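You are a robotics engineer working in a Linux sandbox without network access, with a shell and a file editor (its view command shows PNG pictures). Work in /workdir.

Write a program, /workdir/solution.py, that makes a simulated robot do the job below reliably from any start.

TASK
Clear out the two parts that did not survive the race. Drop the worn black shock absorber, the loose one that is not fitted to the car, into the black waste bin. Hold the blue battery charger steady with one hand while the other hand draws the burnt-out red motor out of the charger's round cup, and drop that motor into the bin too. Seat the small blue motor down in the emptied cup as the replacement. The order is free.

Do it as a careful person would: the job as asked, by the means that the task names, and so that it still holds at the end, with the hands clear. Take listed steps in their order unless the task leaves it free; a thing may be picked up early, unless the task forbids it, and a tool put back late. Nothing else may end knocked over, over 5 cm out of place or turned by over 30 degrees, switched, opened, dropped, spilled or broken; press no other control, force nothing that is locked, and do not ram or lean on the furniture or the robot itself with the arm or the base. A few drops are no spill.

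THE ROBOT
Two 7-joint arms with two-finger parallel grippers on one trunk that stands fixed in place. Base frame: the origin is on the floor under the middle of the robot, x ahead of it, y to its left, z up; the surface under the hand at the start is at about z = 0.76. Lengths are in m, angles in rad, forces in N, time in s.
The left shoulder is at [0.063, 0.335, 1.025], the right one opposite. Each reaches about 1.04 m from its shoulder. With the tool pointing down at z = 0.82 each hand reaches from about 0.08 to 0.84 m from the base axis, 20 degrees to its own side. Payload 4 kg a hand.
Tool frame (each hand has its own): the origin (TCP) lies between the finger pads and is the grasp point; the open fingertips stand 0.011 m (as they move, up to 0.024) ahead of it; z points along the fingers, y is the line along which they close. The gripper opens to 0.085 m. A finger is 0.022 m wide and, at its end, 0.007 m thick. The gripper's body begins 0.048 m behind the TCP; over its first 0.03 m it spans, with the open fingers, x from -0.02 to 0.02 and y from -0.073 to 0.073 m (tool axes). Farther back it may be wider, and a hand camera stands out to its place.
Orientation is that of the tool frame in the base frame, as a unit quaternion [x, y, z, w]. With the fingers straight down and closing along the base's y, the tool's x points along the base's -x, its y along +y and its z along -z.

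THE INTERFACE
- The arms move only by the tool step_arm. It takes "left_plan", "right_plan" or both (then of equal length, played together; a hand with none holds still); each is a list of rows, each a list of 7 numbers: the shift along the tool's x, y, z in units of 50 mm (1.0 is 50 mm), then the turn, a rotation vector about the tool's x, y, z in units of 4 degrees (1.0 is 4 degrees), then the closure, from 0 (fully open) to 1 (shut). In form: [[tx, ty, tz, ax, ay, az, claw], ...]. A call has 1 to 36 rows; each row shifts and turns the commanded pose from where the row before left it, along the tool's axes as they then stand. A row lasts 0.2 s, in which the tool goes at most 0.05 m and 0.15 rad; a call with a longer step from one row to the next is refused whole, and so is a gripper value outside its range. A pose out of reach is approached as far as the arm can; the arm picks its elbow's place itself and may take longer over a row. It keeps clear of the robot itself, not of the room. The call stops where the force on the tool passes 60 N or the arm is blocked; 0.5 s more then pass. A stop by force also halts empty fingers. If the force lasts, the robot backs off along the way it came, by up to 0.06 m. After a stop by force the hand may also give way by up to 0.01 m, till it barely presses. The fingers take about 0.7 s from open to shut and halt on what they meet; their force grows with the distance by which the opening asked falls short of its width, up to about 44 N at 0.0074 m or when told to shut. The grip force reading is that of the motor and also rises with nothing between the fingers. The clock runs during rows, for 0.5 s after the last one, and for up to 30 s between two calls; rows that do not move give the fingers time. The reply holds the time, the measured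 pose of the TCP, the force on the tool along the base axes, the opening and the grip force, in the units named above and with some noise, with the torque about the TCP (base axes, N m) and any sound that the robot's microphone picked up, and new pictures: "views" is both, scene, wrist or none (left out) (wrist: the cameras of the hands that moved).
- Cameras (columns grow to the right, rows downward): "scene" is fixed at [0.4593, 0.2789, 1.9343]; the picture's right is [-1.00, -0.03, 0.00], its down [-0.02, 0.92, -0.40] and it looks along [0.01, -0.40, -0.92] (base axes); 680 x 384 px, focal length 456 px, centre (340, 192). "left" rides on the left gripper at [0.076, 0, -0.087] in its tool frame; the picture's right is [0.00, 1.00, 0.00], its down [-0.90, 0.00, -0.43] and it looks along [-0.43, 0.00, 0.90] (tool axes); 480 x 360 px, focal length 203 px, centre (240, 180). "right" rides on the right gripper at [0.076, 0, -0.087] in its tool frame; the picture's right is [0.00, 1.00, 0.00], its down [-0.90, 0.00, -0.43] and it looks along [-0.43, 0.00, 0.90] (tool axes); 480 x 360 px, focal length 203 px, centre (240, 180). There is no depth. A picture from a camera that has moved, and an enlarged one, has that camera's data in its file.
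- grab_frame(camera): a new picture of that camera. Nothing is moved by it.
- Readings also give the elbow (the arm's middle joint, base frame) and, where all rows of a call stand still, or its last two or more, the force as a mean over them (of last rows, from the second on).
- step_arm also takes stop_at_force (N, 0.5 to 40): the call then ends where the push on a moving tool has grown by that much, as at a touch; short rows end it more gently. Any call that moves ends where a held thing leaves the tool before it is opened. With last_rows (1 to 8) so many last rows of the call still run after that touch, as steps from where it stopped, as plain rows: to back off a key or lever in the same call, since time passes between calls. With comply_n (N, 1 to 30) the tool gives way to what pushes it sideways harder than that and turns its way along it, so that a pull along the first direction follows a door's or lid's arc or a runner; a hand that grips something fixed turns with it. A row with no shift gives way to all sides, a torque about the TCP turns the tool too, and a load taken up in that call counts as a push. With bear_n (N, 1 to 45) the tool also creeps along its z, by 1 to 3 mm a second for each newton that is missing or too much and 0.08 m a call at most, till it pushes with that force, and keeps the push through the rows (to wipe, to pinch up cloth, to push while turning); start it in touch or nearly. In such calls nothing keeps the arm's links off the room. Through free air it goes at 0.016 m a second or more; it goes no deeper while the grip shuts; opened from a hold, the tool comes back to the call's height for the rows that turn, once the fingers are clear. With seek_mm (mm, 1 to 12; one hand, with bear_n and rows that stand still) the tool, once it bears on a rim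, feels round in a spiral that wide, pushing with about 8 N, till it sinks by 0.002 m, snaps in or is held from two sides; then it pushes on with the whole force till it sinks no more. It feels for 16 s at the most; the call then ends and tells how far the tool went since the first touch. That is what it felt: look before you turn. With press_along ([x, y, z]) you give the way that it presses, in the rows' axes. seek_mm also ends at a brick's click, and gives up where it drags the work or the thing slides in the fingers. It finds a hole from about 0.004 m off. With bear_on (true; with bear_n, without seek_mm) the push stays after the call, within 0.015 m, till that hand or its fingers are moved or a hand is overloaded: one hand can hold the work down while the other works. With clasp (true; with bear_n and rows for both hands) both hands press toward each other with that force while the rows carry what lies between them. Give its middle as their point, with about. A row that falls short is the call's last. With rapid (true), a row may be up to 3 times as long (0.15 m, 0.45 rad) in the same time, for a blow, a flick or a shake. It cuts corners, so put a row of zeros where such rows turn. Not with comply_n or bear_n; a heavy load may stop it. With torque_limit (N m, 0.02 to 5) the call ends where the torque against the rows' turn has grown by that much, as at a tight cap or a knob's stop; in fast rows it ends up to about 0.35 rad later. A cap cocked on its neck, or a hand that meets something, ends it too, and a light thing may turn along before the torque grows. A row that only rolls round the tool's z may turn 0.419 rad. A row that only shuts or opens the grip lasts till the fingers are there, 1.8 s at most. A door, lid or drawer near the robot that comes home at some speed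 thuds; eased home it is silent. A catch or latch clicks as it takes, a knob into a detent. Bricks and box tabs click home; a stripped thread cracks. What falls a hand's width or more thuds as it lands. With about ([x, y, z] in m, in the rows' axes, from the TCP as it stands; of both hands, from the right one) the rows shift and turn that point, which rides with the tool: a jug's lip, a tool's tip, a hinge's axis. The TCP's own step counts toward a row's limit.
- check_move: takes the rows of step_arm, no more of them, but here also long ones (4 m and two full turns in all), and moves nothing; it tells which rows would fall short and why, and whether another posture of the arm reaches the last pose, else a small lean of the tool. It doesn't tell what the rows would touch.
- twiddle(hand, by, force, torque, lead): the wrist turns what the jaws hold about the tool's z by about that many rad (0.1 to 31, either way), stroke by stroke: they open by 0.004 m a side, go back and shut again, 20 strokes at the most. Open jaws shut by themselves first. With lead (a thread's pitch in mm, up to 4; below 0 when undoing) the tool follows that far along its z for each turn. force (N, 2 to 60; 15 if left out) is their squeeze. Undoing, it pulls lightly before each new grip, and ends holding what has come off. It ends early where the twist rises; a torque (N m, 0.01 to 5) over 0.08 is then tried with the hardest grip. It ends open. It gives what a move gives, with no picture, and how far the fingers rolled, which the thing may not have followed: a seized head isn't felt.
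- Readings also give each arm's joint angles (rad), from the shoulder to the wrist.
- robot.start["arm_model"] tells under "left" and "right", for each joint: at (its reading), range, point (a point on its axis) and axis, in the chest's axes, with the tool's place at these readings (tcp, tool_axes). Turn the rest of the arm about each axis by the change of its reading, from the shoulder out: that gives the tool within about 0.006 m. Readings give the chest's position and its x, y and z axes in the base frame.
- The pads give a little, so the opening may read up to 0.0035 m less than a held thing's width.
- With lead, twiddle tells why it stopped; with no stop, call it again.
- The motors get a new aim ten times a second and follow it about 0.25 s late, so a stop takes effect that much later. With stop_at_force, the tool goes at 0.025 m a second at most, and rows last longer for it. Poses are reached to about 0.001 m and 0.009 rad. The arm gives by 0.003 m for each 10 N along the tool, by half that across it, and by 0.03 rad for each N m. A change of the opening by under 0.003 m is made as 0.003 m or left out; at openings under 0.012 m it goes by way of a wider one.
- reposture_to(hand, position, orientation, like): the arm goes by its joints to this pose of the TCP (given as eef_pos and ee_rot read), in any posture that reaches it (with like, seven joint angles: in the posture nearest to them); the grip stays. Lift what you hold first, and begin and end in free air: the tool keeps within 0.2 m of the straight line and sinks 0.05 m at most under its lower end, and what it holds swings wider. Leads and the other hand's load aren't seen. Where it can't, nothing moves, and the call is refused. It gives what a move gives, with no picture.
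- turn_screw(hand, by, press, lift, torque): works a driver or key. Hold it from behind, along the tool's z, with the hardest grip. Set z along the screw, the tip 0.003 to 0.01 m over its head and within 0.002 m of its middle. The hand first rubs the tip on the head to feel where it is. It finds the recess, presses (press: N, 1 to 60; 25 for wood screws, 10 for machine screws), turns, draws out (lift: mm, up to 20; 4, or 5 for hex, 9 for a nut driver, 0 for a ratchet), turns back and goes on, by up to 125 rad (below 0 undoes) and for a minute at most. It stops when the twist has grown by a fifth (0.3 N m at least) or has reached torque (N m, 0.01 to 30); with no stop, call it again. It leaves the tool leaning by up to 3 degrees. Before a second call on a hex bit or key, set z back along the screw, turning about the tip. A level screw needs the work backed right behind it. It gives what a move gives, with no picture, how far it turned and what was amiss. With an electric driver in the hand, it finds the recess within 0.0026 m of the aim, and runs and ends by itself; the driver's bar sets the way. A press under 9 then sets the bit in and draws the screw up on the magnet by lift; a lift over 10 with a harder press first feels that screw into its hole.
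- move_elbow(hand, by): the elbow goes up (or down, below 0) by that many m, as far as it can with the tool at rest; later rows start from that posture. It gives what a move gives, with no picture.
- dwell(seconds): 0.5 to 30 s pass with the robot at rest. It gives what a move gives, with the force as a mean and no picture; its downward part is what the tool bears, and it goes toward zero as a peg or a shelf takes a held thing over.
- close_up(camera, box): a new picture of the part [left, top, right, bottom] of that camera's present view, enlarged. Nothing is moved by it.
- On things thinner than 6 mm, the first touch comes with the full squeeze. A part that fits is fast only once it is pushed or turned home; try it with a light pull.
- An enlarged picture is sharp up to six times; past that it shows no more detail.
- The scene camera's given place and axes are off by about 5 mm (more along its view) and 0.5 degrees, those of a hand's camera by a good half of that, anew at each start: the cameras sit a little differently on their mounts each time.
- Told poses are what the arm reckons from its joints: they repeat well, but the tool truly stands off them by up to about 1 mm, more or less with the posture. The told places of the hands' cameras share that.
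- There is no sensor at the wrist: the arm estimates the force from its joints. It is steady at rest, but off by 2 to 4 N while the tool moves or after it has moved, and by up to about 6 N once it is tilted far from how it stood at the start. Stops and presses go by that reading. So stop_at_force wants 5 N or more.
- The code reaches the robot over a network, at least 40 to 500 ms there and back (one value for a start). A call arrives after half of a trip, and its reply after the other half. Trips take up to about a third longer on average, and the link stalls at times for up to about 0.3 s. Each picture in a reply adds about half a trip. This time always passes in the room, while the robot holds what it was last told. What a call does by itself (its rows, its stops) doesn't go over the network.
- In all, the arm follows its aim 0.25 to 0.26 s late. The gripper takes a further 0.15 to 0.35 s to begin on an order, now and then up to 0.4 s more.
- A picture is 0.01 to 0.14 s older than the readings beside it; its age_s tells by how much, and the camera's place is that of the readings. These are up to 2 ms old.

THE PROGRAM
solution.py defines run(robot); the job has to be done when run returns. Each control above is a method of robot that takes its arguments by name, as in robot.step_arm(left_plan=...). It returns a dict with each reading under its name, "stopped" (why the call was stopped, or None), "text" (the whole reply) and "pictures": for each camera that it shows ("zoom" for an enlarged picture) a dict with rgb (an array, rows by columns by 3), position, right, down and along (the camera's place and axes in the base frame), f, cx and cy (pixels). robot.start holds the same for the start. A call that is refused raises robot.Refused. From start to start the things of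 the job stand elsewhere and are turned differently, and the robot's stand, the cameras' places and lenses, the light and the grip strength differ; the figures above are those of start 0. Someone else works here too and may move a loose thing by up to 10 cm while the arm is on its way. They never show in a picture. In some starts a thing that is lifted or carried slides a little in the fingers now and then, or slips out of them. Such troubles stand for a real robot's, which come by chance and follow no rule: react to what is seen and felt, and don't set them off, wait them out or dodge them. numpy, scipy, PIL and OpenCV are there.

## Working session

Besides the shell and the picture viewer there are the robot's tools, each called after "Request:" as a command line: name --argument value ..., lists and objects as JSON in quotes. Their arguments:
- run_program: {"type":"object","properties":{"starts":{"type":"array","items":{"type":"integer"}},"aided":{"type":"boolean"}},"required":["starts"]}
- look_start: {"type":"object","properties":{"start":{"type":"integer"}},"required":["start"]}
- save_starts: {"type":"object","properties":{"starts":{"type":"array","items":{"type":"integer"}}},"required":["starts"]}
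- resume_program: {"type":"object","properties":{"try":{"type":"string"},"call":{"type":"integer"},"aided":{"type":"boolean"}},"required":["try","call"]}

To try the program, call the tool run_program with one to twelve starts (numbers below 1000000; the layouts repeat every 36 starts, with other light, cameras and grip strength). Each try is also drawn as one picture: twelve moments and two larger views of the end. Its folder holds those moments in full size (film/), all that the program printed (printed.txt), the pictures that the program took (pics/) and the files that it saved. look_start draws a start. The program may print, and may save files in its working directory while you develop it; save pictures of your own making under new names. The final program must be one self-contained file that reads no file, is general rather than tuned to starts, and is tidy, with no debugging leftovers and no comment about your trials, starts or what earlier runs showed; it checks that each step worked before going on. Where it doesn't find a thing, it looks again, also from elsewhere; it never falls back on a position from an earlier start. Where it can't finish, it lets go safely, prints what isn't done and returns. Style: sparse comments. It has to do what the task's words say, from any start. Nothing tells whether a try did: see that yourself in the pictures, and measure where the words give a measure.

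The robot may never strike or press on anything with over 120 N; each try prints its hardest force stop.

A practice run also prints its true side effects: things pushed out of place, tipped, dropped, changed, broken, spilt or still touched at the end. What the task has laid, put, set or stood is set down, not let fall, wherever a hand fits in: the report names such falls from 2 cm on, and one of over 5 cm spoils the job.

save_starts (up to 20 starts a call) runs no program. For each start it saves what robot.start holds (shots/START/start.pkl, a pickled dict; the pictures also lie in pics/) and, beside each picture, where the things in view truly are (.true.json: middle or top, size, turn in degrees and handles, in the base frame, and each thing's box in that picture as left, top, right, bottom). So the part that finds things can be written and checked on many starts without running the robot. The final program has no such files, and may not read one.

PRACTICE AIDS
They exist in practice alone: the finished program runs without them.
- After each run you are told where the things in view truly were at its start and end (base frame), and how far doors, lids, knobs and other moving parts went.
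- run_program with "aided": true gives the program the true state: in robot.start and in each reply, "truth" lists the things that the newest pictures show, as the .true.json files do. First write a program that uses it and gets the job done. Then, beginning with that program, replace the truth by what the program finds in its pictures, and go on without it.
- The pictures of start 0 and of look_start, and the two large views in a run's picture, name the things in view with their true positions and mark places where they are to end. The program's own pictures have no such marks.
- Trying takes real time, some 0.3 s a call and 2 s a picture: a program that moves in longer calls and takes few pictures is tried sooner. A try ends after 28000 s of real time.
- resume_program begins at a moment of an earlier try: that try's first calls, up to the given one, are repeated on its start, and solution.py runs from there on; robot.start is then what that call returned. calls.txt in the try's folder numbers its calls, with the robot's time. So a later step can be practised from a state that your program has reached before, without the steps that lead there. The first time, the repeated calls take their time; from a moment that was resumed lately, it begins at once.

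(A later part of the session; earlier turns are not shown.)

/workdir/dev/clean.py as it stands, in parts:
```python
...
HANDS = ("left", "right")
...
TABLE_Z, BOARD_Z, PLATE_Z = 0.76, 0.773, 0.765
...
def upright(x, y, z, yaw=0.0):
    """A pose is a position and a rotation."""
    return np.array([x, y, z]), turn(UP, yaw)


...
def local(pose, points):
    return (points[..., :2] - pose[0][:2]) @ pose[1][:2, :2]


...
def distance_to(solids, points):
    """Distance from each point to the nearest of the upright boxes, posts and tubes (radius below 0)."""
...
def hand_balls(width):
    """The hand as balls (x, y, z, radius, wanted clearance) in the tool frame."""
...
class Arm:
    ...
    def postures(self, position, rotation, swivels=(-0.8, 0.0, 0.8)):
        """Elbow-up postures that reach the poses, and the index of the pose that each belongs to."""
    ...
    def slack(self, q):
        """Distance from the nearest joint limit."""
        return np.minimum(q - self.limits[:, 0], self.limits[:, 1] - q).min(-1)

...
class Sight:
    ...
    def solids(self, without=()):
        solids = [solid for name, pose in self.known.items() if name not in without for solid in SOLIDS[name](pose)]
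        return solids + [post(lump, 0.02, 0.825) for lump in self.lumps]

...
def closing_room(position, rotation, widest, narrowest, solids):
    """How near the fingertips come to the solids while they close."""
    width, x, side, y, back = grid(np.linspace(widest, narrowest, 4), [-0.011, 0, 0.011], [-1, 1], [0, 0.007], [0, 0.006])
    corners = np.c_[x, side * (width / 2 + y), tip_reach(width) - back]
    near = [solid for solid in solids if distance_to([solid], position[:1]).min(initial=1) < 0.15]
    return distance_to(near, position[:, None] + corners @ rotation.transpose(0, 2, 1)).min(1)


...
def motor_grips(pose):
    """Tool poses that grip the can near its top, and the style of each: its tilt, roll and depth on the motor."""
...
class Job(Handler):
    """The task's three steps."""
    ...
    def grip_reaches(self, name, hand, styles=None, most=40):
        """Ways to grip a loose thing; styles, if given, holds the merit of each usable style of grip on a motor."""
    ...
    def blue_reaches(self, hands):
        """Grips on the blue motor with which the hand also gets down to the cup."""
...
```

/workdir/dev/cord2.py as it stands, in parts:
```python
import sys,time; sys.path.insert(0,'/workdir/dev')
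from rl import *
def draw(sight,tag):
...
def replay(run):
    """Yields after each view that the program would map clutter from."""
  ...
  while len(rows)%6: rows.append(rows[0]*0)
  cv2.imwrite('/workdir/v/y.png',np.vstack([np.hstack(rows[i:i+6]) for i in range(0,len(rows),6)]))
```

Request:
run_program --starts '[910743,910787,910815,910859,910885,910931,910959,911015,911041,911056,911099,911151]'

```text
start 910743: the program ran to its end; ended at 284 s after 122 calls; force stops 0; side effects: none; picture: runs/068_start910743/film.png
truly, at the start (base frame, m): shock absorber middle [0.783, -0.101, 0.769], turned 3.0 degrees; waste bin middle [0.408, -0.281, 0.895], turned 65.0 degrees; battery charger middle [0.508, 0.066, 0.79], turned -38.0 degrees; electric motor middle [0.537, 0.014, 0.829], turned -38.0 degrees; electric motor middle [0.919, 0.164, 0.8], turned -56.0 degrees; charger motor cup top [0.537, 0.014, 0.802], turned -38.0 degrees; charger mode dial middle [0.439, 0.052, 0.81], turned to 0.0 degrees (shut 0.0, open 120.0)
truly, at the end (base frame, m): waste bin middle [0.408, -0.281, 0.895], turned 65.0 degrees; battery charger middle [0.508, 0.066, 0.79], turned -38.0 degrees; electric motor middle [0.536, 0.015, 0.829], turned -50.0 degrees; charger motor cup top [0.537, 0.015, 0.802], turned -38.0 degrees; motor shaft middle [0.536, 0.015, 0.836], turned to -0.0 degrees (shut 0.0, open 360.0); front right car wheel middle [0.656, -0.177, 0.793], turned to -0.0 degrees (shut 0.0, open 360.0); right steering hub middle [0.659, -0.193, 0.792], turned to -0.0 degrees (shut -18.0, open 18.0); aerial nut middle [0.753, -0.258, 0.823], turned -90.0 degrees; charger mode dial middle [0.439, 0.052, 0.81], turned to 0.0 degrees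 (shut 0.0, open 120.0); front suspension arm middle [0.651, -0.212, 0.782], turned to -0.0 degrees (shut 0.0, open 6.0); upper washers drawer middle [0.93, 0.319, 1.008], slid to 0.0 (shut 0.0, open 0.125); charger start key middle [0.478, 0.02, 0.802], slid to -0.0 (shut 0.0, open 0.002); battery charger cord middle [0.701, 0.066, 0.79]
truly, parts that move: charger mode dial turns from 0 (shut) to 120 (open) degrees: 0 at the start, 0 to 0 on the way, 0 at the end; motor shaft turns from 0 (shut) to 360 (open) degrees: -0 at the start, -0 to 0.4 on the way, -0 at the end; charger start key slides from 0 (shut) to 2 (open) mm: -0 at the start, -0 to -0 on the way, -0 at the end; front right car wheel turns from 0 (shut) to 360 (open) degrees: -0 at the start, -0 to -0 on the way, -0 at the end; right steering hub turns from -18 (shut) to 18 (open) degrees: -0 at the start, -0 to -0 on the way, -0 at the end; front suspension arm turns from 0 (shut) to 6 (open) degrees: -0 at the start, -0 to -0 on the way, -0 at the end; front left car wheel turns from 0 (shut) to 360 (open) degrees: -0 at the start, -0 to -0 on the way, -0 at the end; spur gear turns from 0 (shut) to 360 (open) degrees: -0 at the start, -0 to -0 on the way, -0 at the end
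Done: the shock absorber and the red motor are in the bin, and the blue motor is in the cup.

start 910787: the program ran to its end; ended at 214 s after 108 calls; force stops 0; side effects: none; picture: runs/068_start910787/film.png
truly, at the start (base frame, m): shock absorber middle [0.884, -0.128, 0.781], turned -90.0 degrees; waste bin middle [0.369, -0.281, 0.895], turned 20.0 degrees; battery charger middle [0.6, 0.036, 0.79], turned -107.0 degrees; electric motor middle [0.563, -0.01, 0.829], turned -107.0 degrees; electric motor middle [0.857, 0.106, 0.8], turned 171.0 degrees; charger motor cup top [0.563, -0.01, 0.802], turned -107.0 degrees
truly, at the end (base frame, m): shock absorber middle [0.385, -0.306, 0.772], turned -155.0 degrees; waste bin middle [0.37, -0.283, 0.895], turned 20.0 degrees; battery charger middle [0.6, 0.036, 0.79], turned -107.0 degrees; electric motor middle [0.406, -0.337, 0.794], turned -97.0 degrees; electric motor middle [0.563, -0.01, 0.829], turned 166.0 degrees; charger motor cup top [0.563, -0.01, 0.802], turned -107.0 degrees; charger mode dial middle [0.562, 0.095, 0.81], turned to 0.0 degrees (shut 0.0, open 120.0); motor shaft middle [0.563, -0.01, 0.836], turned to -0.0 degrees (shut 0.0, open 360.0); charger start key middle [0.546, 0.047, 0.802], slid to -0.0 (shut 0.0, open 0.002)
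truly, parts that move: lower washers drawer slides from 0 (shut) to 125 (open) mm: 0 at the start, 0 to 0 on the way, 0 at the end; upper washers drawer slides from 0 (shut) to 125 (open) mm: 0 at the start, 0 to 0 on the way, 0 at the end; upper bearings drawer slides from 0 (shut) to 125 (open) mm: 0 at the start, 0 to 0 on the way, 0 at the end; lower bearings drawer slides from 0 (shut) to 125 (open) mm: 0 at the start, 0 to 0 on the way, 0 at the end; lower wheel nuts drawer slides from 0 (shut) to 125 (open) mm: 0 at the start, 0 to 0 on the way, 0 at the end; motor shaft turns from 0 (shut) to 360 (open) degrees: -0 at the start, -0 to 1.8 on the way, -0 at the end; charger mode dial turns from 0 (shut) to 120 (open) degrees: 0 at the start, 0 to 0 on the way, 0 at the end; motor shaft turns from 0 (shut) to 360 (open) degrees: 0 at the start, 0 to 0 on the way, 0 at the end
Done: the shock absorber and the red motor are in the bin, and the blue motor is in the cup.

start 910815: the program ran to its end; ended at 273 s after 138 calls; force stops 0; side effects: none; picture: runs/068_start910815/film.png
truly, at the start (base frame, m): shock absorber middle [0.783, -0.101, 0.769], turned 3.0 degrees; waste bin middle [0.408, -0.281, 0.895], turned 65.0 degrees; battery charger middle [0.508, 0.066, 0.79], turned -38.0 degrees; electric motor middle [0.537, 0.014, 0.829], turned -38.0 degrees; electric motor middle [0.919, 0.164, 0.8], turned -56.0 degrees; charger motor cup top [0.537, 0.014, 0.802], turned -38.0 degrees
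truly, at the end (base frame, m): shock absorber middle [0.458, -0.224, 0.772], turned -68.0 degrees; waste bin middle [0.408, -0.281, 0.895], turned 65.0 degrees; battery charger middle [0.508, 0.066, 0.79], turned -38.0 degrees; electric motor middle [0.437, -0.297, 0.791], turned -97.0 degrees; electric motor middle [0.535, 0.015, 0.829], turned -81.0 degrees; charger motor cup top [0.537, 0.015, 0.802], turned -38.0 degrees; motor shaft middle [0.535, 0.015, 0.836], turned to 0.0 degrees (shut 0.0, open 360.0); front right car wheel middle [0.656, -0.177, 0.793], turned to -0.0 degrees (shut 0.0, open 360.0); right steering hub middle [0.659, -0.193, 0.792], turned to -0.0 degrees (shut -18.0, open 18.0); charger mode dial middle [0.439, 0.052, 0.81], turned to 0.0 degrees (shut 0.0, open 120.0); front suspension arm middle [0.651, -0.212, 0.782], turned to -0.0 degrees (shut 0.0, open 6.0); upper washers drawer middle [0.93, 0.319, 1.008], slid to 0.0 (shut 0.0, open 0.125); charger start key middle [0.478, 0.02, 0.802], slid to -0.0 (shut 0.0, open 0.002); battery charger cord middle [0.701, 0.066, 0.79]; left steering hub middle [0.65, -0.311, 0.792], turned to -0.0 degrees (shut -18.0, open 18.0); front suspension arm middle [0.645, -0.291, 0.782], turned to -0.0 degrees (shut 0.0, open 6.0)
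truly, parts that move: motor shaft turns from 0 (shut) to 360 (open) degrees: -0 at the start, -0 to -0 on the way, 0 at the end; charger mode dial turns from 0 (shut) to 120 (open) degrees: 0 at the start, 0 to 0 on the way, 0 at the end; charger start key slides from 0 (shut) to 2 (open) mm: -0 at the start, -0 to -0 on the way, -0 at the end; front right car wheel turns from 0 (shut) to 360 (open) degrees: -0 at the start, -0 to -0 on the way, -0 at the end; front suspension arm turns from 0 (shut) to 6 (open) degrees: -0 at the start, -0 to -0 on the way, -0 at the end; right steering hub turns from -18 (shut) to 18 (open) degrees: -0 at the start, -0 to -0 on the way, -0 at the end; front left car wheel turns from 0 (shut) to 360 (open) degrees: -0 at the start, -0 to -0 on the way, -0 at the end; spur gear turns from 0 (shut) to 360 (open) degrees: -0 at the start, -0 to -0 on the way, -0 at the end
Done: the shock absorber and the red motor are in the bin, and the blue motor is in the cup.

start 910859: the program ran to its end; ended at 186 s after 104 calls; force stops 0; side effects: none; picture: runs/068_start910859/film.png
truly, at the start (base frame, m): shock absorber middle [0.884, -0.128, 0.781], turned -90.0 degrees; waste bin middle [0.369, -0.281, 0.895], turned 20.0 degrees; battery charger middle [0.6, 0.036, 0.79], turned -107.0 degrees; electric motor middle [0.563, -0.01, 0.829], turned -107.0 degrees; electric motor middle [0.857, 0.106, 0.8], turned 171.0 degrees; charger motor cup top [0.563, -0.01, 0.802], turned -107.0 degrees
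truly, at the end (base frame, m): shock absorber middle [0.343, -0.317, 0.771], turned 37.0 degrees; waste bin middle [0.371, -0.282, 0.895], turned 20.0 degrees; battery charger middle [0.6, 0.036, 0.79], turned -107.0 degrees; electric motor middle [0.564, -0.01, 0.829], turned 170.0 degrees; charger motor cup top [0.563, -0.01, 0.802], turned -107.0 degrees; motor shaft middle [0.564, -0.01, 0.836], turned to 0.0 degrees (shut 0.0, open 360.0); charger mode dial middle [0.561, 0.095, 0.81], turned to 0.0 degrees (shut 0.0, open 120.0); charger start key middle [0.546, 0.047, 0.802], slid to -0.0 (shut 0.0, open 0.002); front right car wheel middle [0.706, -0.227, 0.793], turned to -0.0 degrees (shut 0.0, open 360.0); battery charger cord middle [0.75, -0.031, 0.796]
truly, parts that move: lower washers drawer slides from 0 (shut) to 125 (open) mm: 0 at the start, 0 to 0 on the way, 0 at the end; upper washers drawer slides from 0 (shut) to 125 (open) mm: 0 at the start, 0 to 0 on the way, 0 at the end; upper bearings drawer slides from 0 (shut) to 125 (open) mm: 0 at the start, 0 to 0 on the way, 0 at the end; lower bearings drawer slides from 0 (shut) to 125 (open) mm: 0 at the start, 0 to 0 on the way, 0 at the end; motor shaft turns from 0 (shut) to 360 (open) degrees: -0 at the start, -0.1 to -0 on the way, 0 at the end; charger mode dial turns from 0 (shut) to 120 (open) degrees: 0 at the start, 0 to 0 on the way, 0 at the end; motor shaft turns from 0 (shut) to 360 (open) degrees: 0 at the start, 0 to 0 on the way, 0 at the end; charger start key slides from 0 (shut) to 2 (open) mm: -0 at the start, -0 to -0 on the way, -0 at the end
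Done: the shock absorber and the red motor are in the bin, and the blue motor is in the cup.

start 910885: the program ran to its end; ended at 488 s after 201 calls; force stops 0; side effects: none; picture: runs/068_start910885/film.png
truly, at the start (base frame, m): shock absorber middle [0.834, -0.128, 0.781], turned -90.0 degrees; waste bin middle [0.329, -0.308, 0.895], turned 93.0 degrees; battery charger middle [0.595, 0.059, 0.79], turned -124.0 degrees; electric motor middle [0.546, 0.026, 0.829], turned -124.0 degrees; electric motor middle [0.854, 0.147, 0.8], turned 147.0 degrees; charger motor cup top [0.546, 0.026, 0.802], turned -124.0 degrees
truly, at the end (base frame, m): shock absorber middle [0.296, -0.286, 0.772], turned -68.0 degrees; waste bin middle [0.329, -0.308, 0.895], turned 93.0 degrees; battery charger middle [0.595, 0.059, 0.79], turned -124.0 degrees; electric motor middle [0.352, -0.352, 0.782], turned -143.0 degrees; electric motor middle [0.546, 0.027, 0.829], turned 145.0 degrees; charger motor cup top [0.546, 0.026, 0.802], turned -124.0 degrees; upper screws drawer middle [0.93, 0.56, 1.008], slid to 0.0 (shut 0.0, open 0.125); drive pins drawer middle [0.93, 0.463, 1.008], slid to 0.0 (shut 0.0, open 0.125); upper wheel nuts drawer middle [0.93, 0.366, 1.008], slid to 0.0 (shut 0.0, open 0.125); front left car wheel middle [0.644, -0.376, 0.793], turned to -0.0 degrees (shut 0.0, open 360.0); lower screws drawer middle [0.93, 0.56, 0.935], slid to 0.0 (shut 0.0, open 0.125); front suspension arm middle [0.645, -0.341, 0.782], turned to -0.0 degrees (shut 0.0, open 6.0); shocks drawer middle [0.93, 0.463, 0.935], slid to 0.0 (shut 0.0, open 0.125); right steering hub middle [0.659, -0.243, 0.792], turned to -0.0 degrees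 (shut -18.0, open 18.0); front right car wheel middle [0.656, -0.227, 0.793], turned to -0.0 degrees (shut 0.0, open 360.0); front suspension arm middle [0.651, -0.262, 0.782], turned to -0.0 degrees (shut 0.0, open 6.0)
truly, parts that move: lower washers drawer slides from 0 (shut) to 125 (open) mm: 0 at the start, 0 to 0 on the way, 0 at the end; motor shaft turns from 0 (shut) to 360 (open) degrees: 0 at the start, -2.1 to 0.5 on the way, -2.1 at the end; charger mode dial turns from 0 (shut) to 120 (open) degrees: 0 at the start, 0 to 0 on the way, 0 at the end; charger start key slides from 0 (shut) to 2 (open) mm: -0 at the start, -0 to -0 on the way, -0 at the end; motor shaft turns from 0 (shut) to 360 (open) degrees: -0 at the start, -0 to -0 on the way, -0 at the end; motor shaft turns from 0 (shut) to 360 (open) degrees: 0 at the start, 0 to 0 on the way, 0 at the end; front right car wheel turns from 0 (shut) to 360 (open) degrees: -0 at the start, -0 to -0 on the way, -0 at the end; upper bearings drawer slides from 0 (shut) to 125 (open) mm: 0 at the start, 0 to 0 on the way, 0 at the end
Done: the shock absorber and the red motor are in the bin, and the blue motor is in the cup.

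start 910931: the program ran to its end; ended at 219 s after 102 calls; force stops 0; side effects: none; picture: runs/068_start910931/film.png
truly, at the start (base frame, m): shock absorber middle [0.884, -0.128, 0.781], turned -90.0 degrees; waste bin middle [0.369, -0.281, 0.895], turned 20.0 degrees; battery charger middle [0.6, 0.036, 0.79], turned -107.0 degrees; electric motor middle [0.563, -0.01, 0.829], turned -107.0 degrees; electric motor middle [0.857, 0.106, 0.8], turned 171.0 degrees; charger motor cup top [0.563, -0.01, 0.802], turned -107.0 degrees
truly, at the end (base frame, m): shock absorber middle [0.314, -0.259, 0.772], turned -28.0 degrees; waste bin middle [0.369, -0.282, 0.895], turned 20.0 degrees; battery charger middle [0.6, 0.036, 0.79], turned -107.0 degrees; electric motor middle [0.39, -0.343, 0.791], turned -129.0 degrees; electric motor middle [0.564, -0.01, 0.829], turned 171.0 degrees; charger motor cup top [0.563, -0.01, 0.802], turned -107.0 degrees; charger mode dial middle [0.561, 0.095, 0.81], turned to 0.0 degrees (shut 0.0, open 120.0); motor shaft middle [0.564, -0.01, 0.836], turned to -0.0 degrees (shut 0.0, open 360.0); charger start key middle [0.546, 0.047, 0.802], slid to -0.0 (shut 0.0, open 0.002)
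truly, parts that move: lower washers drawer slides from 0 (shut) to 125 (open) mm: 0 at the start, 0 to 0 on the way, 0 at the end; upper washers drawer slides from 0 (shut) to 125 (open) mm: 0 at the start, 0 to 0 on the way, 0 at the end; upper bearings drawer slides from 0 (shut) to 125 (open) mm: 0 at the start, 0 to 0 on the way, 0 at the end; lower bearings drawer slides from 0 (shut) to 125 (open) mm: 0 at the start, 0 to 0 on the way, 0 at the end; motor shaft turns from 0 (shut) to 360 (open) degrees: -0 at the start, -0 to 0.5 on the way, -0 at the end; charger mode dial turns from 0 (shut) to 120 (open) degrees: 0 at the start, 0 to 0 on the way, 0 at the end; charger start key slides from 0 (shut) to 2 (open) mm: -0 at the start, -0 to -0 on the way, -0 at the end; motor shaft turns from 0 (shut) to 360 (open) degrees: 0 at the start, 0 to 0 on the way, 0 at the end
Done: the shock absorber and the red motor are in the bin, and the blue motor is in the cup.

start 910959: the program ran to its end; ended at 224 s after 119 calls; force stops 0; side effects: none; picture: runs/068_start910959/film.png
truly, at the start (base frame, m): shock absorber middle [0.783, -0.101, 0.769], turned 3.0 degrees; waste bin middle [0.408, -0.281, 0.895], turned 65.0 degrees; battery charger middle [0.508, 0.066, 0.79], turned -38.0 degrees; electric motor middle [0.537, 0.014, 0.829], turned -38.0 degrees; electric motor middle [0.919, 0.164, 0.8], turned -56.0 degrees; charger motor cup top [0.537, 0.014, 0.802], turned -38.0 degrees; charger mode dial middle [0.439, 0.052, 0.81], turned to 0.0 degrees (shut 0.0, open 120.0)
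truly, at the end (base frame, m): waste bin middle [0.408, -0.281, 0.895], turned 65.0 degrees; battery charger middle [0.508, 0.066, 0.79], turned -38.0 degrees; electric motor middle [0.461, -0.321, 0.793], turned -118.0 degrees; electric motor middle [0.536, 0.016, 0.829], turned -39.0 degrees; charger motor cup top [0.537, 0.015, 0.802], turned -38.0 degrees; spray bottle trigger middle [0.835, -0.522, 0.985], turned to -0.0 degrees (shut 0.0, open 20.0); oil bottle cap middle [0.755, -0.53, 0.863], turned -90.0 degrees; motor shaft middle [0.536, 0.016, 0.836], turned to -0.0 degrees (shut 0.0, open 360.0); measuring cup middle [0.67, -0.525, 0.79], turned -90.0 degrees; charger mode dial middle [0.439, 0.052, 0.81], turned to 0.0 degrees (shut 0.0, open 120.0); upper washers drawer middle [0.93, 0.319, 1.008], slid to 0.0 (shut 0.0, open 0.125); shock oil bottle middle [0.755, -0.53, 0.814], turned -90.0 degrees; battery pack middle [0.575, -0.56, 0.771], turned -87.0 degrees; charger start key middle [0.478, 0.02, 0.802], slid to -0.0 (shut 0.0, open 0.002); battery charger cord middle [0.701, 0.066, 0.79]; battery pack middle [0.505, -0.57, 0.771], turned -94.0 degrees
truly, parts that move: charger mode dial turns from 0 (shut) to 120 (open) degrees: 0 at the start, 0 to 0 on the way, 0 at the end; motor shaft turns from 0 (shut) to 360 (open) degrees: -0 at the start, -0 to 1 on the way, -0 at the end; charger start key slides from 0 (shut) to 2 (open) mm: -0 at the start, -0 to -0 on the way, -0 at the end; front right car wheel turns from 0 (shut) to 360 (open) degrees: -0 at the start, -0 to -0 on the way, -0 at the end; front suspension arm turns from 0 (shut) to 6 (open) degrees: -0 at the start, -0 to -0 on the way, -0 at the end; right steering hub turns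 from -18 (shut) to 18 (open) degrees: -0 at the start, -0 to -0 on the way, -0 at the end; front left car wheel turns from 0 (shut) to 360 (open) degrees: -0 at the start, -0 to -0 on the way, -0 at the end; spur gear turns from 0 (shut) to 360 (open) degrees: -0 at the start, -0 to -0 on the way, -0 at the end
Done: the shock absorber and the red motor are in the bin, and the blue motor is in the cup.

start 911015: the program ran to its end; ended at 206 s after 97 calls; force stops 0; side effects: none; picture: runs/068_start911015/film.png
truly, at the start (base frame, m): shock absorber middle [0.934, -0.078, 0.781], turned -90.0 degrees; waste bin middle [0.466, -0.209, 0.895], turned -72.0 degrees; battery charger middle [0.665, 0.076, 0.79], turned 8.0 degrees; electric motor middle [0.723, 0.062, 0.829], turned 8.0 degrees; electric motor middle [0.998, 0.159, 0.8], turned -22.0 degrees; charger motor cup top [0.723, 0.061, 0.802], turned 8.0 degrees
truly, at the end (base frame, m): shock absorber middle [0.479, -0.191, 0.772], turned 104.0 degrees; waste bin middle [0.465, -0.211, 0.895], turned -72.0 degrees; battery charger middle [0.665, 0.076, 0.79], turned 8.0 degrees; electric motor middle [0.447, -0.255, 0.782], turned -16.0 degrees; electric motor middle [1.015, 0.077, 0.8], turned -19.0 degrees; charger motor cup top [0.722, 0.061, 0.802], turned 8.0 degrees; kitchen scale middle [0.42, -0.55, 0.769], turned -90.0 degrees
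truly, parts that move: charger start key slides from 0 (shut) to 2 (open) mm: -0 at the start, -0 to -0 on the way, -0 at the end; motor shaft turns from 0 (shut) to 360 (open) degrees: -0 at the start, -1.3 to -0 on the way, -0 at the end; motor shaft turns from 0 (shut) to 360 (open) degrees: -0 at the start, -0 to -0 on the way, -0 at the end; motor shaft turns from 0 (shut) to 360 (open) degrees: 0 at the start, 0 to 0 on the way, 0 at the end; upper washers drawer slides from 0 (shut) to 125 (open) mm: 0 at the start, 0 to 0 on the way, 0 at the end; lower washers drawer slides from 0 (shut) to 125 (open) mm: 0 at the start, 0 to 0 on the way, 0 at the end; upper bearings drawer slides from 0 (shut) to 125 (open) mm: 0 at the start, 0 to 0 on the way, 0 at the end; charger mode dial turns from 0 (shut) to 120 (open) degrees: 0 at the start, 0 to 0 on the way, 0 at the end
Not done: the blue motor is not in the cup (no hand can get at the blue motor).

start 911041: the program ran to its end; ended at 198 s after 99 calls; force stops 0; side effects: none; picture: runs/068_start911041/film.png
truly, at the start (base frame, m): shock absorber middle [0.834, -0.078, 0.781], turned -90.0 degrees; waste bin middle [0.3, -0.217, 0.895], turned -152.0 degrees; battery charger middle [0.603, 0.134, 0.79], turned -57.0 degrees; electric motor middle [0.615, 0.076, 0.829], turned -57.0 degrees; electric motor middle [0.778, 0.133, 0.8], turned -169.0 degrees; charger motor cup top [0.615, 0.076, 0.802], turned -57.0 degrees; charger mode dial middle [0.533, 0.142, 0.81], turned to 0.0 degrees (shut 0.0, open 120.0)
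truly, at the end (base frame, m): shock absorber middle [0.269, -0.185, 0.772], turned 155.0 degrees; waste bin middle [0.3, -0.217, 0.895], turned -152.0 degrees; battery charger middle [0.603, 0.134, 0.79], turned -57.0 degrees; electric motor middle [0.258, -0.268, 0.792], turned -61.0 degrees; electric motor middle [0.615, 0.077, 0.829], turned -136.0 degrees; charger motor cup top [0.615, 0.076, 0.802], turned -57.0 degrees; spray bottle trigger middle [0.835, -0.522, 0.985], turned to -0.0 degrees (shut 0.0, open 20.0); oil bottle cap middle [0.755, -0.53, 0.863], turned -90.0 degrees; measuring cup middle [0.67, -0.525, 0.79], turned -90.0 degrees; shock oil bottle middle [0.755, -0.53, 0.814], turned -90.0 degrees; battery pack middle [0.575, -0.56, 0.771], turned -87.0 degrees; battery pack middle [0.505, -0.57, 0.771], turned -94.0 degrees; spray bottle middle [0.872, -0.522, 0.895], turned 0.0 degrees
truly, parts that move: charger mode dial turns from 0 (shut) to 120 (open) degrees: 0 at the start, 0 to 0 on the way, 0 at the end; motor shaft turns from 0 (shut) to 360 (open) degrees: 0 at the start, -0.5 to 0 on the way, 0 at the end; lower washers drawer slides from 0 (shut) to 125 (open) mm: 0 at the start, 0 to 0 on the way, 0 at the end; upper washers drawer slides from 0 (shut) to 125 (open) mm: 0 at the start, 0 to 0 on the way, 0 at the end; upper bearings drawer slides from 0 (shut) to 125 (open) mm: 0 at the start, 0 to 0 on the way, 0 at the end; lower bearings drawer slides from 0 (shut) to 125 (open) mm: 0 at the start, 0 to 0 on the way, 0 at the end; motor shaft turns from 0 (shut) to 360 (open) degrees: 0 at the start, 0 to 0 on the way, -0 at the end; charger start key slides from 0 (shut) to 2 (open) mm: -0 at the start, -0 to -0 on the way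, -0 at the end
Done: the shock absorber and the red motor are in the bin, and the blue motor is in the cup.

start 911056: the program ran to its end; ended at 182 s after 102 calls; force stops 0; side effects: none; picture: runs/068_start911056/film.png
truly, at the start (base frame, m): shock absorber middle [0.884, -0.078, 0.781], turned -90.0 degrees; waste bin middle [0.354, -0.206, 0.895], turned 104.0 degrees; battery charger middle [0.685, 0.027, 0.79], turned 9.0 degrees; electric motor middle [0.743, 0.014, 0.829], turned 9.0 degrees; electric motor middle [0.99, 0.169, 0.8], turned -31.0 degrees; charger motor cup top [0.743, 0.014, 0.802], turned 9.0 degrees
truly, at the end (base frame, m): shock absorber middle [0.388, -0.269, 0.772], turned -11.0 degrees; waste bin middle [0.354, -0.206, 0.895], turned 104.0 degrees; battery charger middle [0.685, 0.027, 0.79], turned 9.0 degrees; electric motor middle [0.33, -0.222, 0.791], turned -3.0 degrees; electric motor middle [0.744, 0.014, 0.829], turned -21.0 degrees; charger motor cup top [0.743, 0.014, 0.802], turned 9.0 degrees; charger mode dial middle [0.649, -0.034, 0.81], turned to 0.0 degrees (shut 0.0, open 120.0); motor shaft middle [0.744, 0.014, 0.836], turned to 0.0 degrees (shut 0.0, open 360.0); front right car wheel middle [0.706, -0.177, 0.793], turned to -0.0 degrees (shut 0.0, open 360.0); charger start key middle [0.699, -0.026, 0.802], slid to -0.0 (shut 0.0, open 0.002); front suspension arm middle [0.701, -0.212, 0.782], turned to -0.0 degrees (shut 0.0, open 6.0)
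truly, parts that move: lower washers drawer slides from 0 (shut) to 125 (open) mm: 0 at the start, 0 to 0 on the way, 0 at the end; motor shaft turns from 0 (shut) to 360 (open) degrees: 0 at the start, 0 to 0 on the way, 0 at the end; motor shaft turns from 0 (shut) to 360 (open) degrees: 0 at the start, 0 to 0 on the way, 0 at the end; motor shaft turns from 0 (shut) to 360 (open) degrees: -0 at the start, -0 to -0 on the way, -0 at the end; charger mode dial turns from 0 (shut) to 120 (open) degrees: 0 at the start, 0 to 0 on the way, 0 at the end; charger start key slides from 0 (shut) to 2 (open) mm: -0 at the start, -0 to -0 on the way, -0 at the end; front right car wheel turns from 0 (shut) to 360 (open) degrees: -0 at the start, -0 to -0 on the way, -0 at the end; front suspension arm turns from 0 (shut) to 6 (open) degrees: -0 at the start, -0 to -0 on the way, -0 at the end
Done: the shock absorber and the red motor are in the bin, and the blue motor is in the cup.

start 911099: the program ran to its end; ended at 216 s after 104 calls; force stops 0; side effects: none; picture: runs/068_start911099/film.png
truly, at the start (base frame, m): shock absorber middle [0.884, -0.078, 0.781], turned -90.0 degrees; waste bin middle [0.393, -0.214, 0.895], turned 35.0 degrees; battery charger middle [0.593, 0.116, 0.79], turned -50.0 degrees; electric motor middle [0.611, 0.06, 0.829], turned -50.0 degrees; electric motor middle [0.86, 0.194, 0.8], turned -19.0 degrees; charger motor cup top [0.611, 0.06, 0.802], turned -50.0 degrees; charger mode dial middle [0.523, 0.116, 0.81], turned to 0.0 degrees (shut 0.0, open 120.0)
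truly, at the end (base frame, m): shock absorber middle [0.38, -0.208, 0.771], turned 20.0 degrees; waste bin middle [0.393, -0.215, 0.895], turned 35.0 degrees; battery charger middle [0.593, 0.116, 0.79], turned -50.0 degrees; electric motor middle [0.611, 0.06, 0.829], turned -19.0 degrees; charger motor cup top [0.611, 0.06, 0.802], turned -50.0 degrees; motor shaft middle [0.611, 0.06, 0.836], turned to -0.0 degrees (shut 0.0, open 360.0); charger mode dial middle [0.523, 0.116, 0.81], turned to 0.0 degrees (shut 0.0, open 120.0); charger start key middle [0.554, 0.077, 0.802], slid to -0.0 (shut 0.0, open 0.002); front right car wheel middle [0.706, -0.177, 0.793], turned to -0.0 degrees (shut 0.0, open 360.0); right steering hub middle [0.709, -0.193, 0.792], turned to -0.0 degrees (shut -18.0, open 18.0); front suspension arm middle [0.701, -0.212, 0.782], turned to -0.0 degrees (shut 0.0, open 6.0)
truly, parts that move: charger mode dial turns from 0 (shut) to 120 (open) degrees: 0 at the start, 0 to 0 on the way, 0 at the end; lower washers drawer slides from 0 (shut) to 125 (open) mm: 0 at the start, 0 to 0 on the way, 0 at the end; upper washers drawer slides from 0 (shut) to 125 (open) mm: 0 at the start, 0 to 0 on the way, 0 at the end; upper bearings drawer slides from 0 (shut) to 125 (open) mm: 0 at the start, 0 to 0 on the way, 0 at the end; lower bearings drawer slides from 0 (shut) to 125 (open) mm: 0 at the start, 0 to 0 on the way, 0 at the end; motor shaft turns from 0 (shut) to 360 (open) degrees: -0 at the start, -0 to 4.4 on the way, -0 at the end; charger start key slides from 0 (shut) to 2 (open) mm: -0 at the start, -0 to -0 on the way, -0 at the end; front right car wheel turns from 0 (shut) to 360 (open) degrees: -0 at the start, -0 to -0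 on the way, -0 at the end
Done: the shock absorber and the red motor are in the bin, and the blue motor is in the cup.

start 911151: the program ran to its end; ended at 193 s after 101 calls; force stops 0; side effects: none; picture: runs/068_start911151/film.png
truly, at the start (base frame, m): shock absorber middle [0.884, -0.028, 0.781], turned -90.0 degrees; waste bin middle [0.431, -0.204, 0.895], turned -77.0 degrees; battery charger middle [0.701, 0.114, 0.79], turned 93.0 degrees; electric motor middle [0.719, 0.17, 0.829], turned 93.0 degrees; electric motor middle [0.992, 0.262, 0.8], turned 7.0 degrees; charger motor cup top [0.72, 0.17, 0.802], turned 93.0 degrees
truly, at the end (base frame, m): shock absorber middle [0.369, -0.199, 0.771], turned -39.0 degrees; waste bin middle [0.431, -0.204, 0.895], turned -77.0 degrees; battery charger middle [0.701, 0.114, 0.79], turned 93.0 degrees; electric motor middle [0.435, -0.2, 0.791], turned 99.0 degrees; electric motor middle [0.72, 0.171, 0.829], turned -54.0 degrees; charger motor cup top [0.72, 0.17, 0.802], turned 93.0 degrees; sponge middle [0.64, 0.43, 0.776]; drive pins drawer middle [0.98, 0.563, 1.008], slid to 0.0 (shut 0.0, open 0.125); upper wheel nuts drawer middle [0.98, 0.466, 1.008], slid to 0.0 (shut 0.0, open 0.125); paint brush middle [0.55, 0.44, 0.768], turned -90.0 degrees
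truly, parts that move: charger mode dial turns from 0 (shut) to 120 (open) degrees: 0 at the start, 0 to 0 on the way, 0 at the end; charger start key slides from 0 (shut) to 2 (open) mm: -0 at the start, -0 to -0 on the way, -0 at the end; motor shaft turns from 0 (shut) to 360 (open) degrees: 0 at the start, 0 to 0 on the way, 0 at the end; front right car wheel turns from 0 (shut) to 360 (open) degrees: -0 at the start, -0 to -0 on the way, -0 at the end; right steering hub turns from -18 (shut) to 18 (open) degrees: -0 at the start, -0 to -0 on the way, -0 at the end; front suspension arm turns from 0 (shut) to 6 (open) degrees: -0 at the start, -0 to -0 on the way, -0 at the end; front left car wheel turns from 0 (shut) to 360 (open) degrees: -0 at the start, -0 to -0 on the way, -0 at the end; left steering hub turns from -18 (shut) to 18 (open) degrees: -0 at the start, -0 to -0 on the way, -0 at the end
Done: the shock absorber and the red motor are in the bin, and the blue motor is in the cup.
```

```bash
cd /workdir/runs; for r in 068_*; do echo -n "$r:$(grep -c dwell $r/calls.txt) "; done; echo; ls 068_start911015/pics | grep png | tail -22 | tr '\n' ' '; python - <<'E'
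from PIL import Image
import glob
fs=sorted(f for f in glob.glob('068_start911015/pics/*.png') if 'zoom' not in f)
fs=[f for f in fs if 'left' in f or 'right' in f]
fs=fs[3:5]+fs[-7:]
S=Image.new('RGB',(1440,1080))
for i,n in enumerate(fs):
    im=Image.open(n).convert('RGB'); im.thumbnail((480,360)); S.paste(im,((i%3)*480,(i//3)*360))
print(fs); S.save('/workdir/v/a.png')
E
```

```text
068_start910743:0 068_start910787:0 068_start910815:1 068_start910859:0 068_start910885:3 068_start910931:0 068_start910959:0 068_start911015:0 068_start911041:0 068_start911056:0 068_start911099:0 068_start911151:0 
046_right.png 055_scene.png 058_right.png 064_right.png 072_left.png 073_zoom.png 077_left.png 079_left.png 084_scene.png 088_left.png 094_left.png 104_left.png 105_zoom.png 106_scene.png 109_left.png 110_zoom.png 111_scene.png 113_left.png 114_zoom.png 115_scene.png 117_left.png 118_zoom.png ['068_start911015/pics/003_right.png', '068_start911015/pics/008_left.png', '068_start911015/pics/079_left.png', '068_start911015/pics/088_left.png', '068_start911015/pics/094_left.png', '068_start911015/pics/104_left.png', '068_start911015/pics/109_left.png', '068_start911015/pics/113_left.png', '068_start911015/pics/117_left.png']
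```

View /workdir/v/a.png

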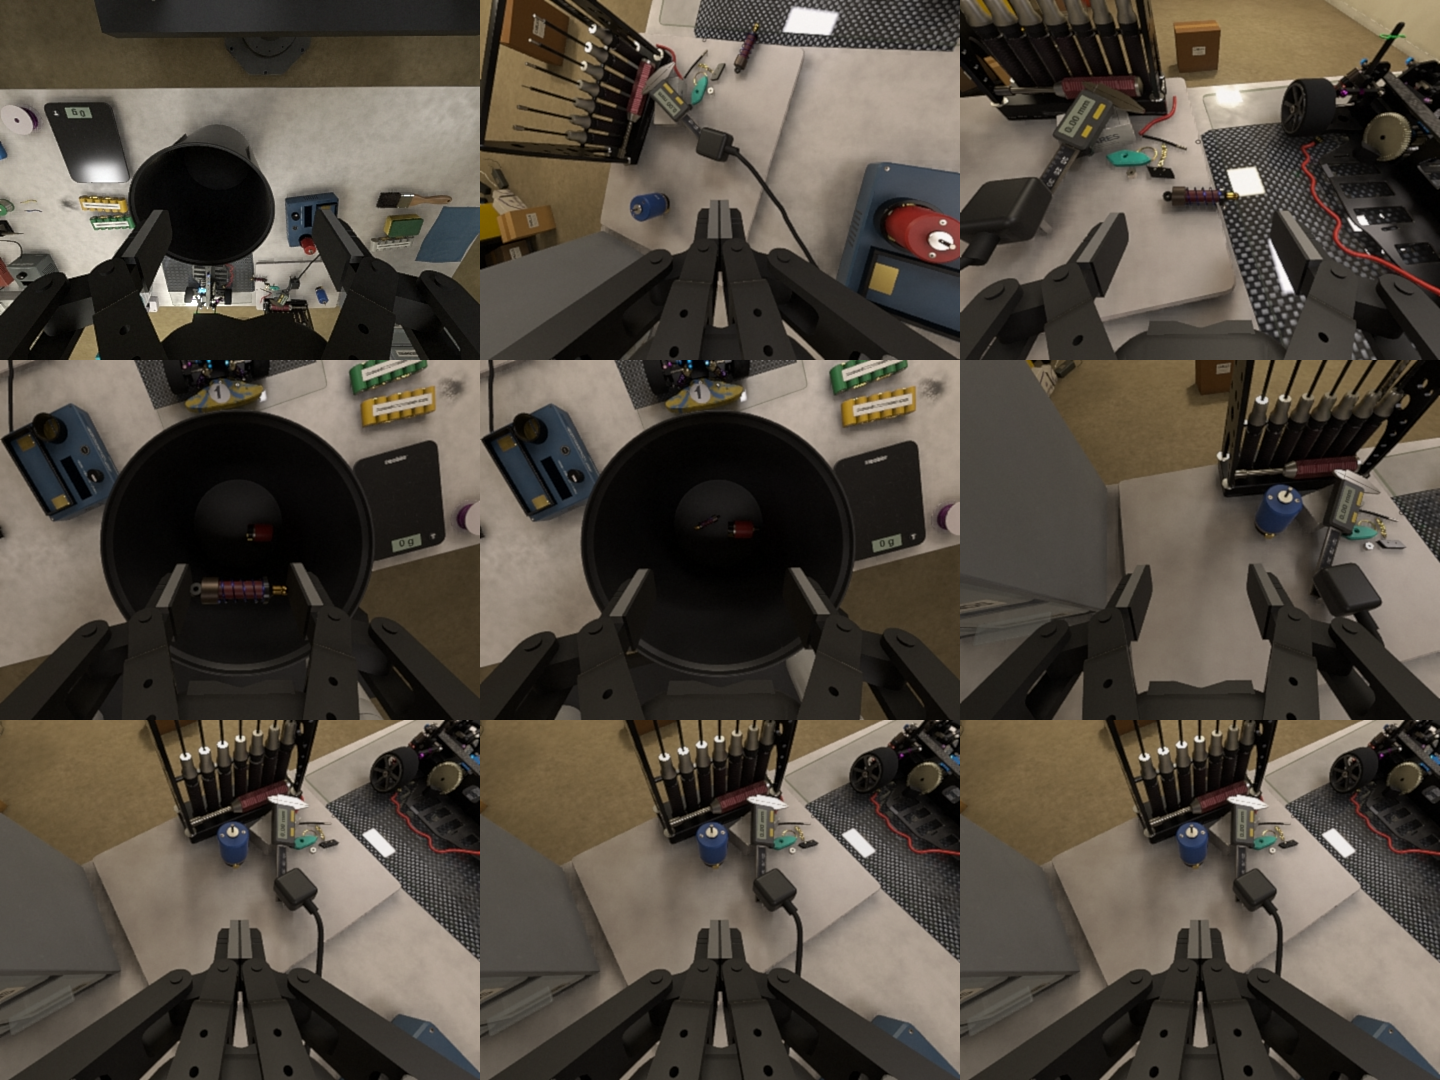

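```bash
cd /workdir; cat > dev/q33.py <<'E'
import sys,time; sys.path.insert(0,'/workdir/dev')
from cord2 import *
run=sys.argv[1]
for l,pilot,sight,dt in replay(run):
    if 'red' not in sight.known and 'shock' not in sight.known and 'blue' in sight.known: break
job=Job.__new__(Job); job.pilot,job.sight,job.failed=pilot,sight,[]
print(l['n'],sight.known.keys(),sight.known['bench'][0],sight.lumps.round(3))
pose=upright(1.015,0.077,BOARD_Z); sight.known['blue']=pose
print(local(sight.known['bench'],pose[0]))
print([len(job.grip_reaches('blue',h)) for h in HANDS],len(job.blue_reaches(HANDS)))
p,r,style,m=motor_grips(pose); S=sight.solids(); others=sight.solids(('blue',))
z=r[:,:,2]; az=np.degrees(np.arctan2(z[:,1],z[:,0])); t=np.degrees(np.arccos(-z[:,2]))
for h in HANDS:
    q,idx=pilot.arms[h].postures(p,r,(-1,-.5,0,.5,1)); ok=np.zeros(len(p),bool); ok[idx[pilot.arms[h].slack(q)>0.12]]=True
    rows=[]
    for k in np.flatnonzero(ok):
        w=0.048; b=hand_balls(w); c=p[k]+b[:,:3]@r[k].T
        d=np.array([distance_to([s],c)-b[:,3]-b[:,4] for s in S]); i,j=np.unravel_index(d.argmin(),d.shape)
        cl=closing_room(p[k:k+1],r[k:k+1],w,0.036,others)[0]
        rows.append((min(d.min(),cl),f"{h} az{az[k]:.0f} t{t[k]:.0f} roll{int(r[k,2,0]<0)} m{m[k]:.1f} d{d.min()*1000:5.1f} s{i}/{S[i][7]:.3f} b{j} cl{cl*1000:.1f}"))
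    for _,s in sorted(rows,reverse=True)[:10]: print(s)
cv2.imwrite('/workdir/v/y.png',cv2.resize(draw(sight,'x'),None,fx=2,fy=2))
E
python dev/q33.py 056_start900035; python dev/q33.py 034_start179 | tail -22
```

```text
24 dict_keys(['bench', 'bin', 'charger', 'blue']) [0.988 0.077 0.76 ] [[0.92  0.044 0.795]
 [0.916 0.048 0.795]
 [0.932 0.036 0.795]
 [0.924 0.048 0.795]
 [0.936 0.036 0.795]
 [0.936 0.048 0.795]
 [0.948 0.052 0.795]
 [0.948 0.06  0.795]]
[0.027 0.   ]
[0, 0] 0
left az0 t60 roll1 m-0.7 d -2.0 s20/0.812 b13 cl-1.0
left az0 t55 roll1 m-0.7 d -2.0 s20/0.812 b13 cl-1.0
left az0 t55 roll0 m-0.7 d -2.9 s53/0.825 b27 cl-1.0
left az-10 t55 roll1 m-0.7 d -3.3 s58/0.825 b17 cl-1.1
left az-10 t55 roll0 m-0.7 d -3.3 s58/0.825 b6 cl-1.1
left az-10 t55 roll1 m0.0 d -3.6 s20/0.812 b16 cl-2.1
left az-10 t55 roll0 m0.0 d -3.6 s20/0.812 b4 cl-2.1
left az-10 t60 roll1 m0.0 d -4.9 s20/0.812 b16 cl-2.2
left az-10 t60 roll0 m0.0 d -4.9 s20/0.812 b4 cl-2.2
left az-20 t55 roll1 m-0.7 d -5.1 s58/0.825 b17 cl-0.3
25 dict_keys(['bench', 'bin', 'charger', 'blue']) [0.988 0.076 0.76 ] [[0.92  0.044 0.795]
 [0.92  0.048 0.795]
 [0.924 0.04  0.795]
 [0.924 0.048 0.795]
 [0.924 0.06  0.795]
 [0.936 0.04  0.795]
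 [0.936 0.048 0.795]
 [0.936 0.06  0.795]]
[0.027 0.001]
[2, 0] 2
left az-20 t55 roll1 m-0.7 d  1.0 s58/0.825 b19 cl0.7
left az-20 t55 roll0 m-0.7 d  1.0 s58/0.825 b8 cl0.7
left az-10 t55 roll1 m-0.7 d  0.1 s20/0.812 b13 cl-0.1
left az-10 t55 roll0 m-0.7 d  0.1 s20/0.812 b0 cl-0.1
left az-30 t55 roll1 m-0.7 d -0.3 s59/0.825 b17 cl2.4
left az-30 t55 roll0 m-0.7 d -0.3 s59/0.825 b6 cl2.4
left az-10 t60 roll1 m-0.7 d -0.8 s20/0.812 b16 cl-0.2
left az-10 t60 roll0 m-0.7 d -0.8 s20/0.812 b4 cl-0.2
left az-20 t55 roll1 m0.0 d -1.6 s20/0.812 b11 cl-1.3
left az-20 t55 roll0 m0.0 d -1.6 s20/0.812 b2 cl-1.3/workdir/dev/q33.py:12: RuntimeWarning: invalid value encountered in arccos
  z=r[:,:,2]; az=np.degrees(np.arctan2(z[:,1],z[:,0])); t=np.degrees(np.arccos(-z[:,2]))
/workdir/dev/q33.py:12: RuntimeWarning: invalid value encountered in arccos
  z=r[:,:,2]; az=np.degrees(np.arctan2(z[:,1],z[:,0])); t=np.degrees(np.arccos(-z[:,2]))
```

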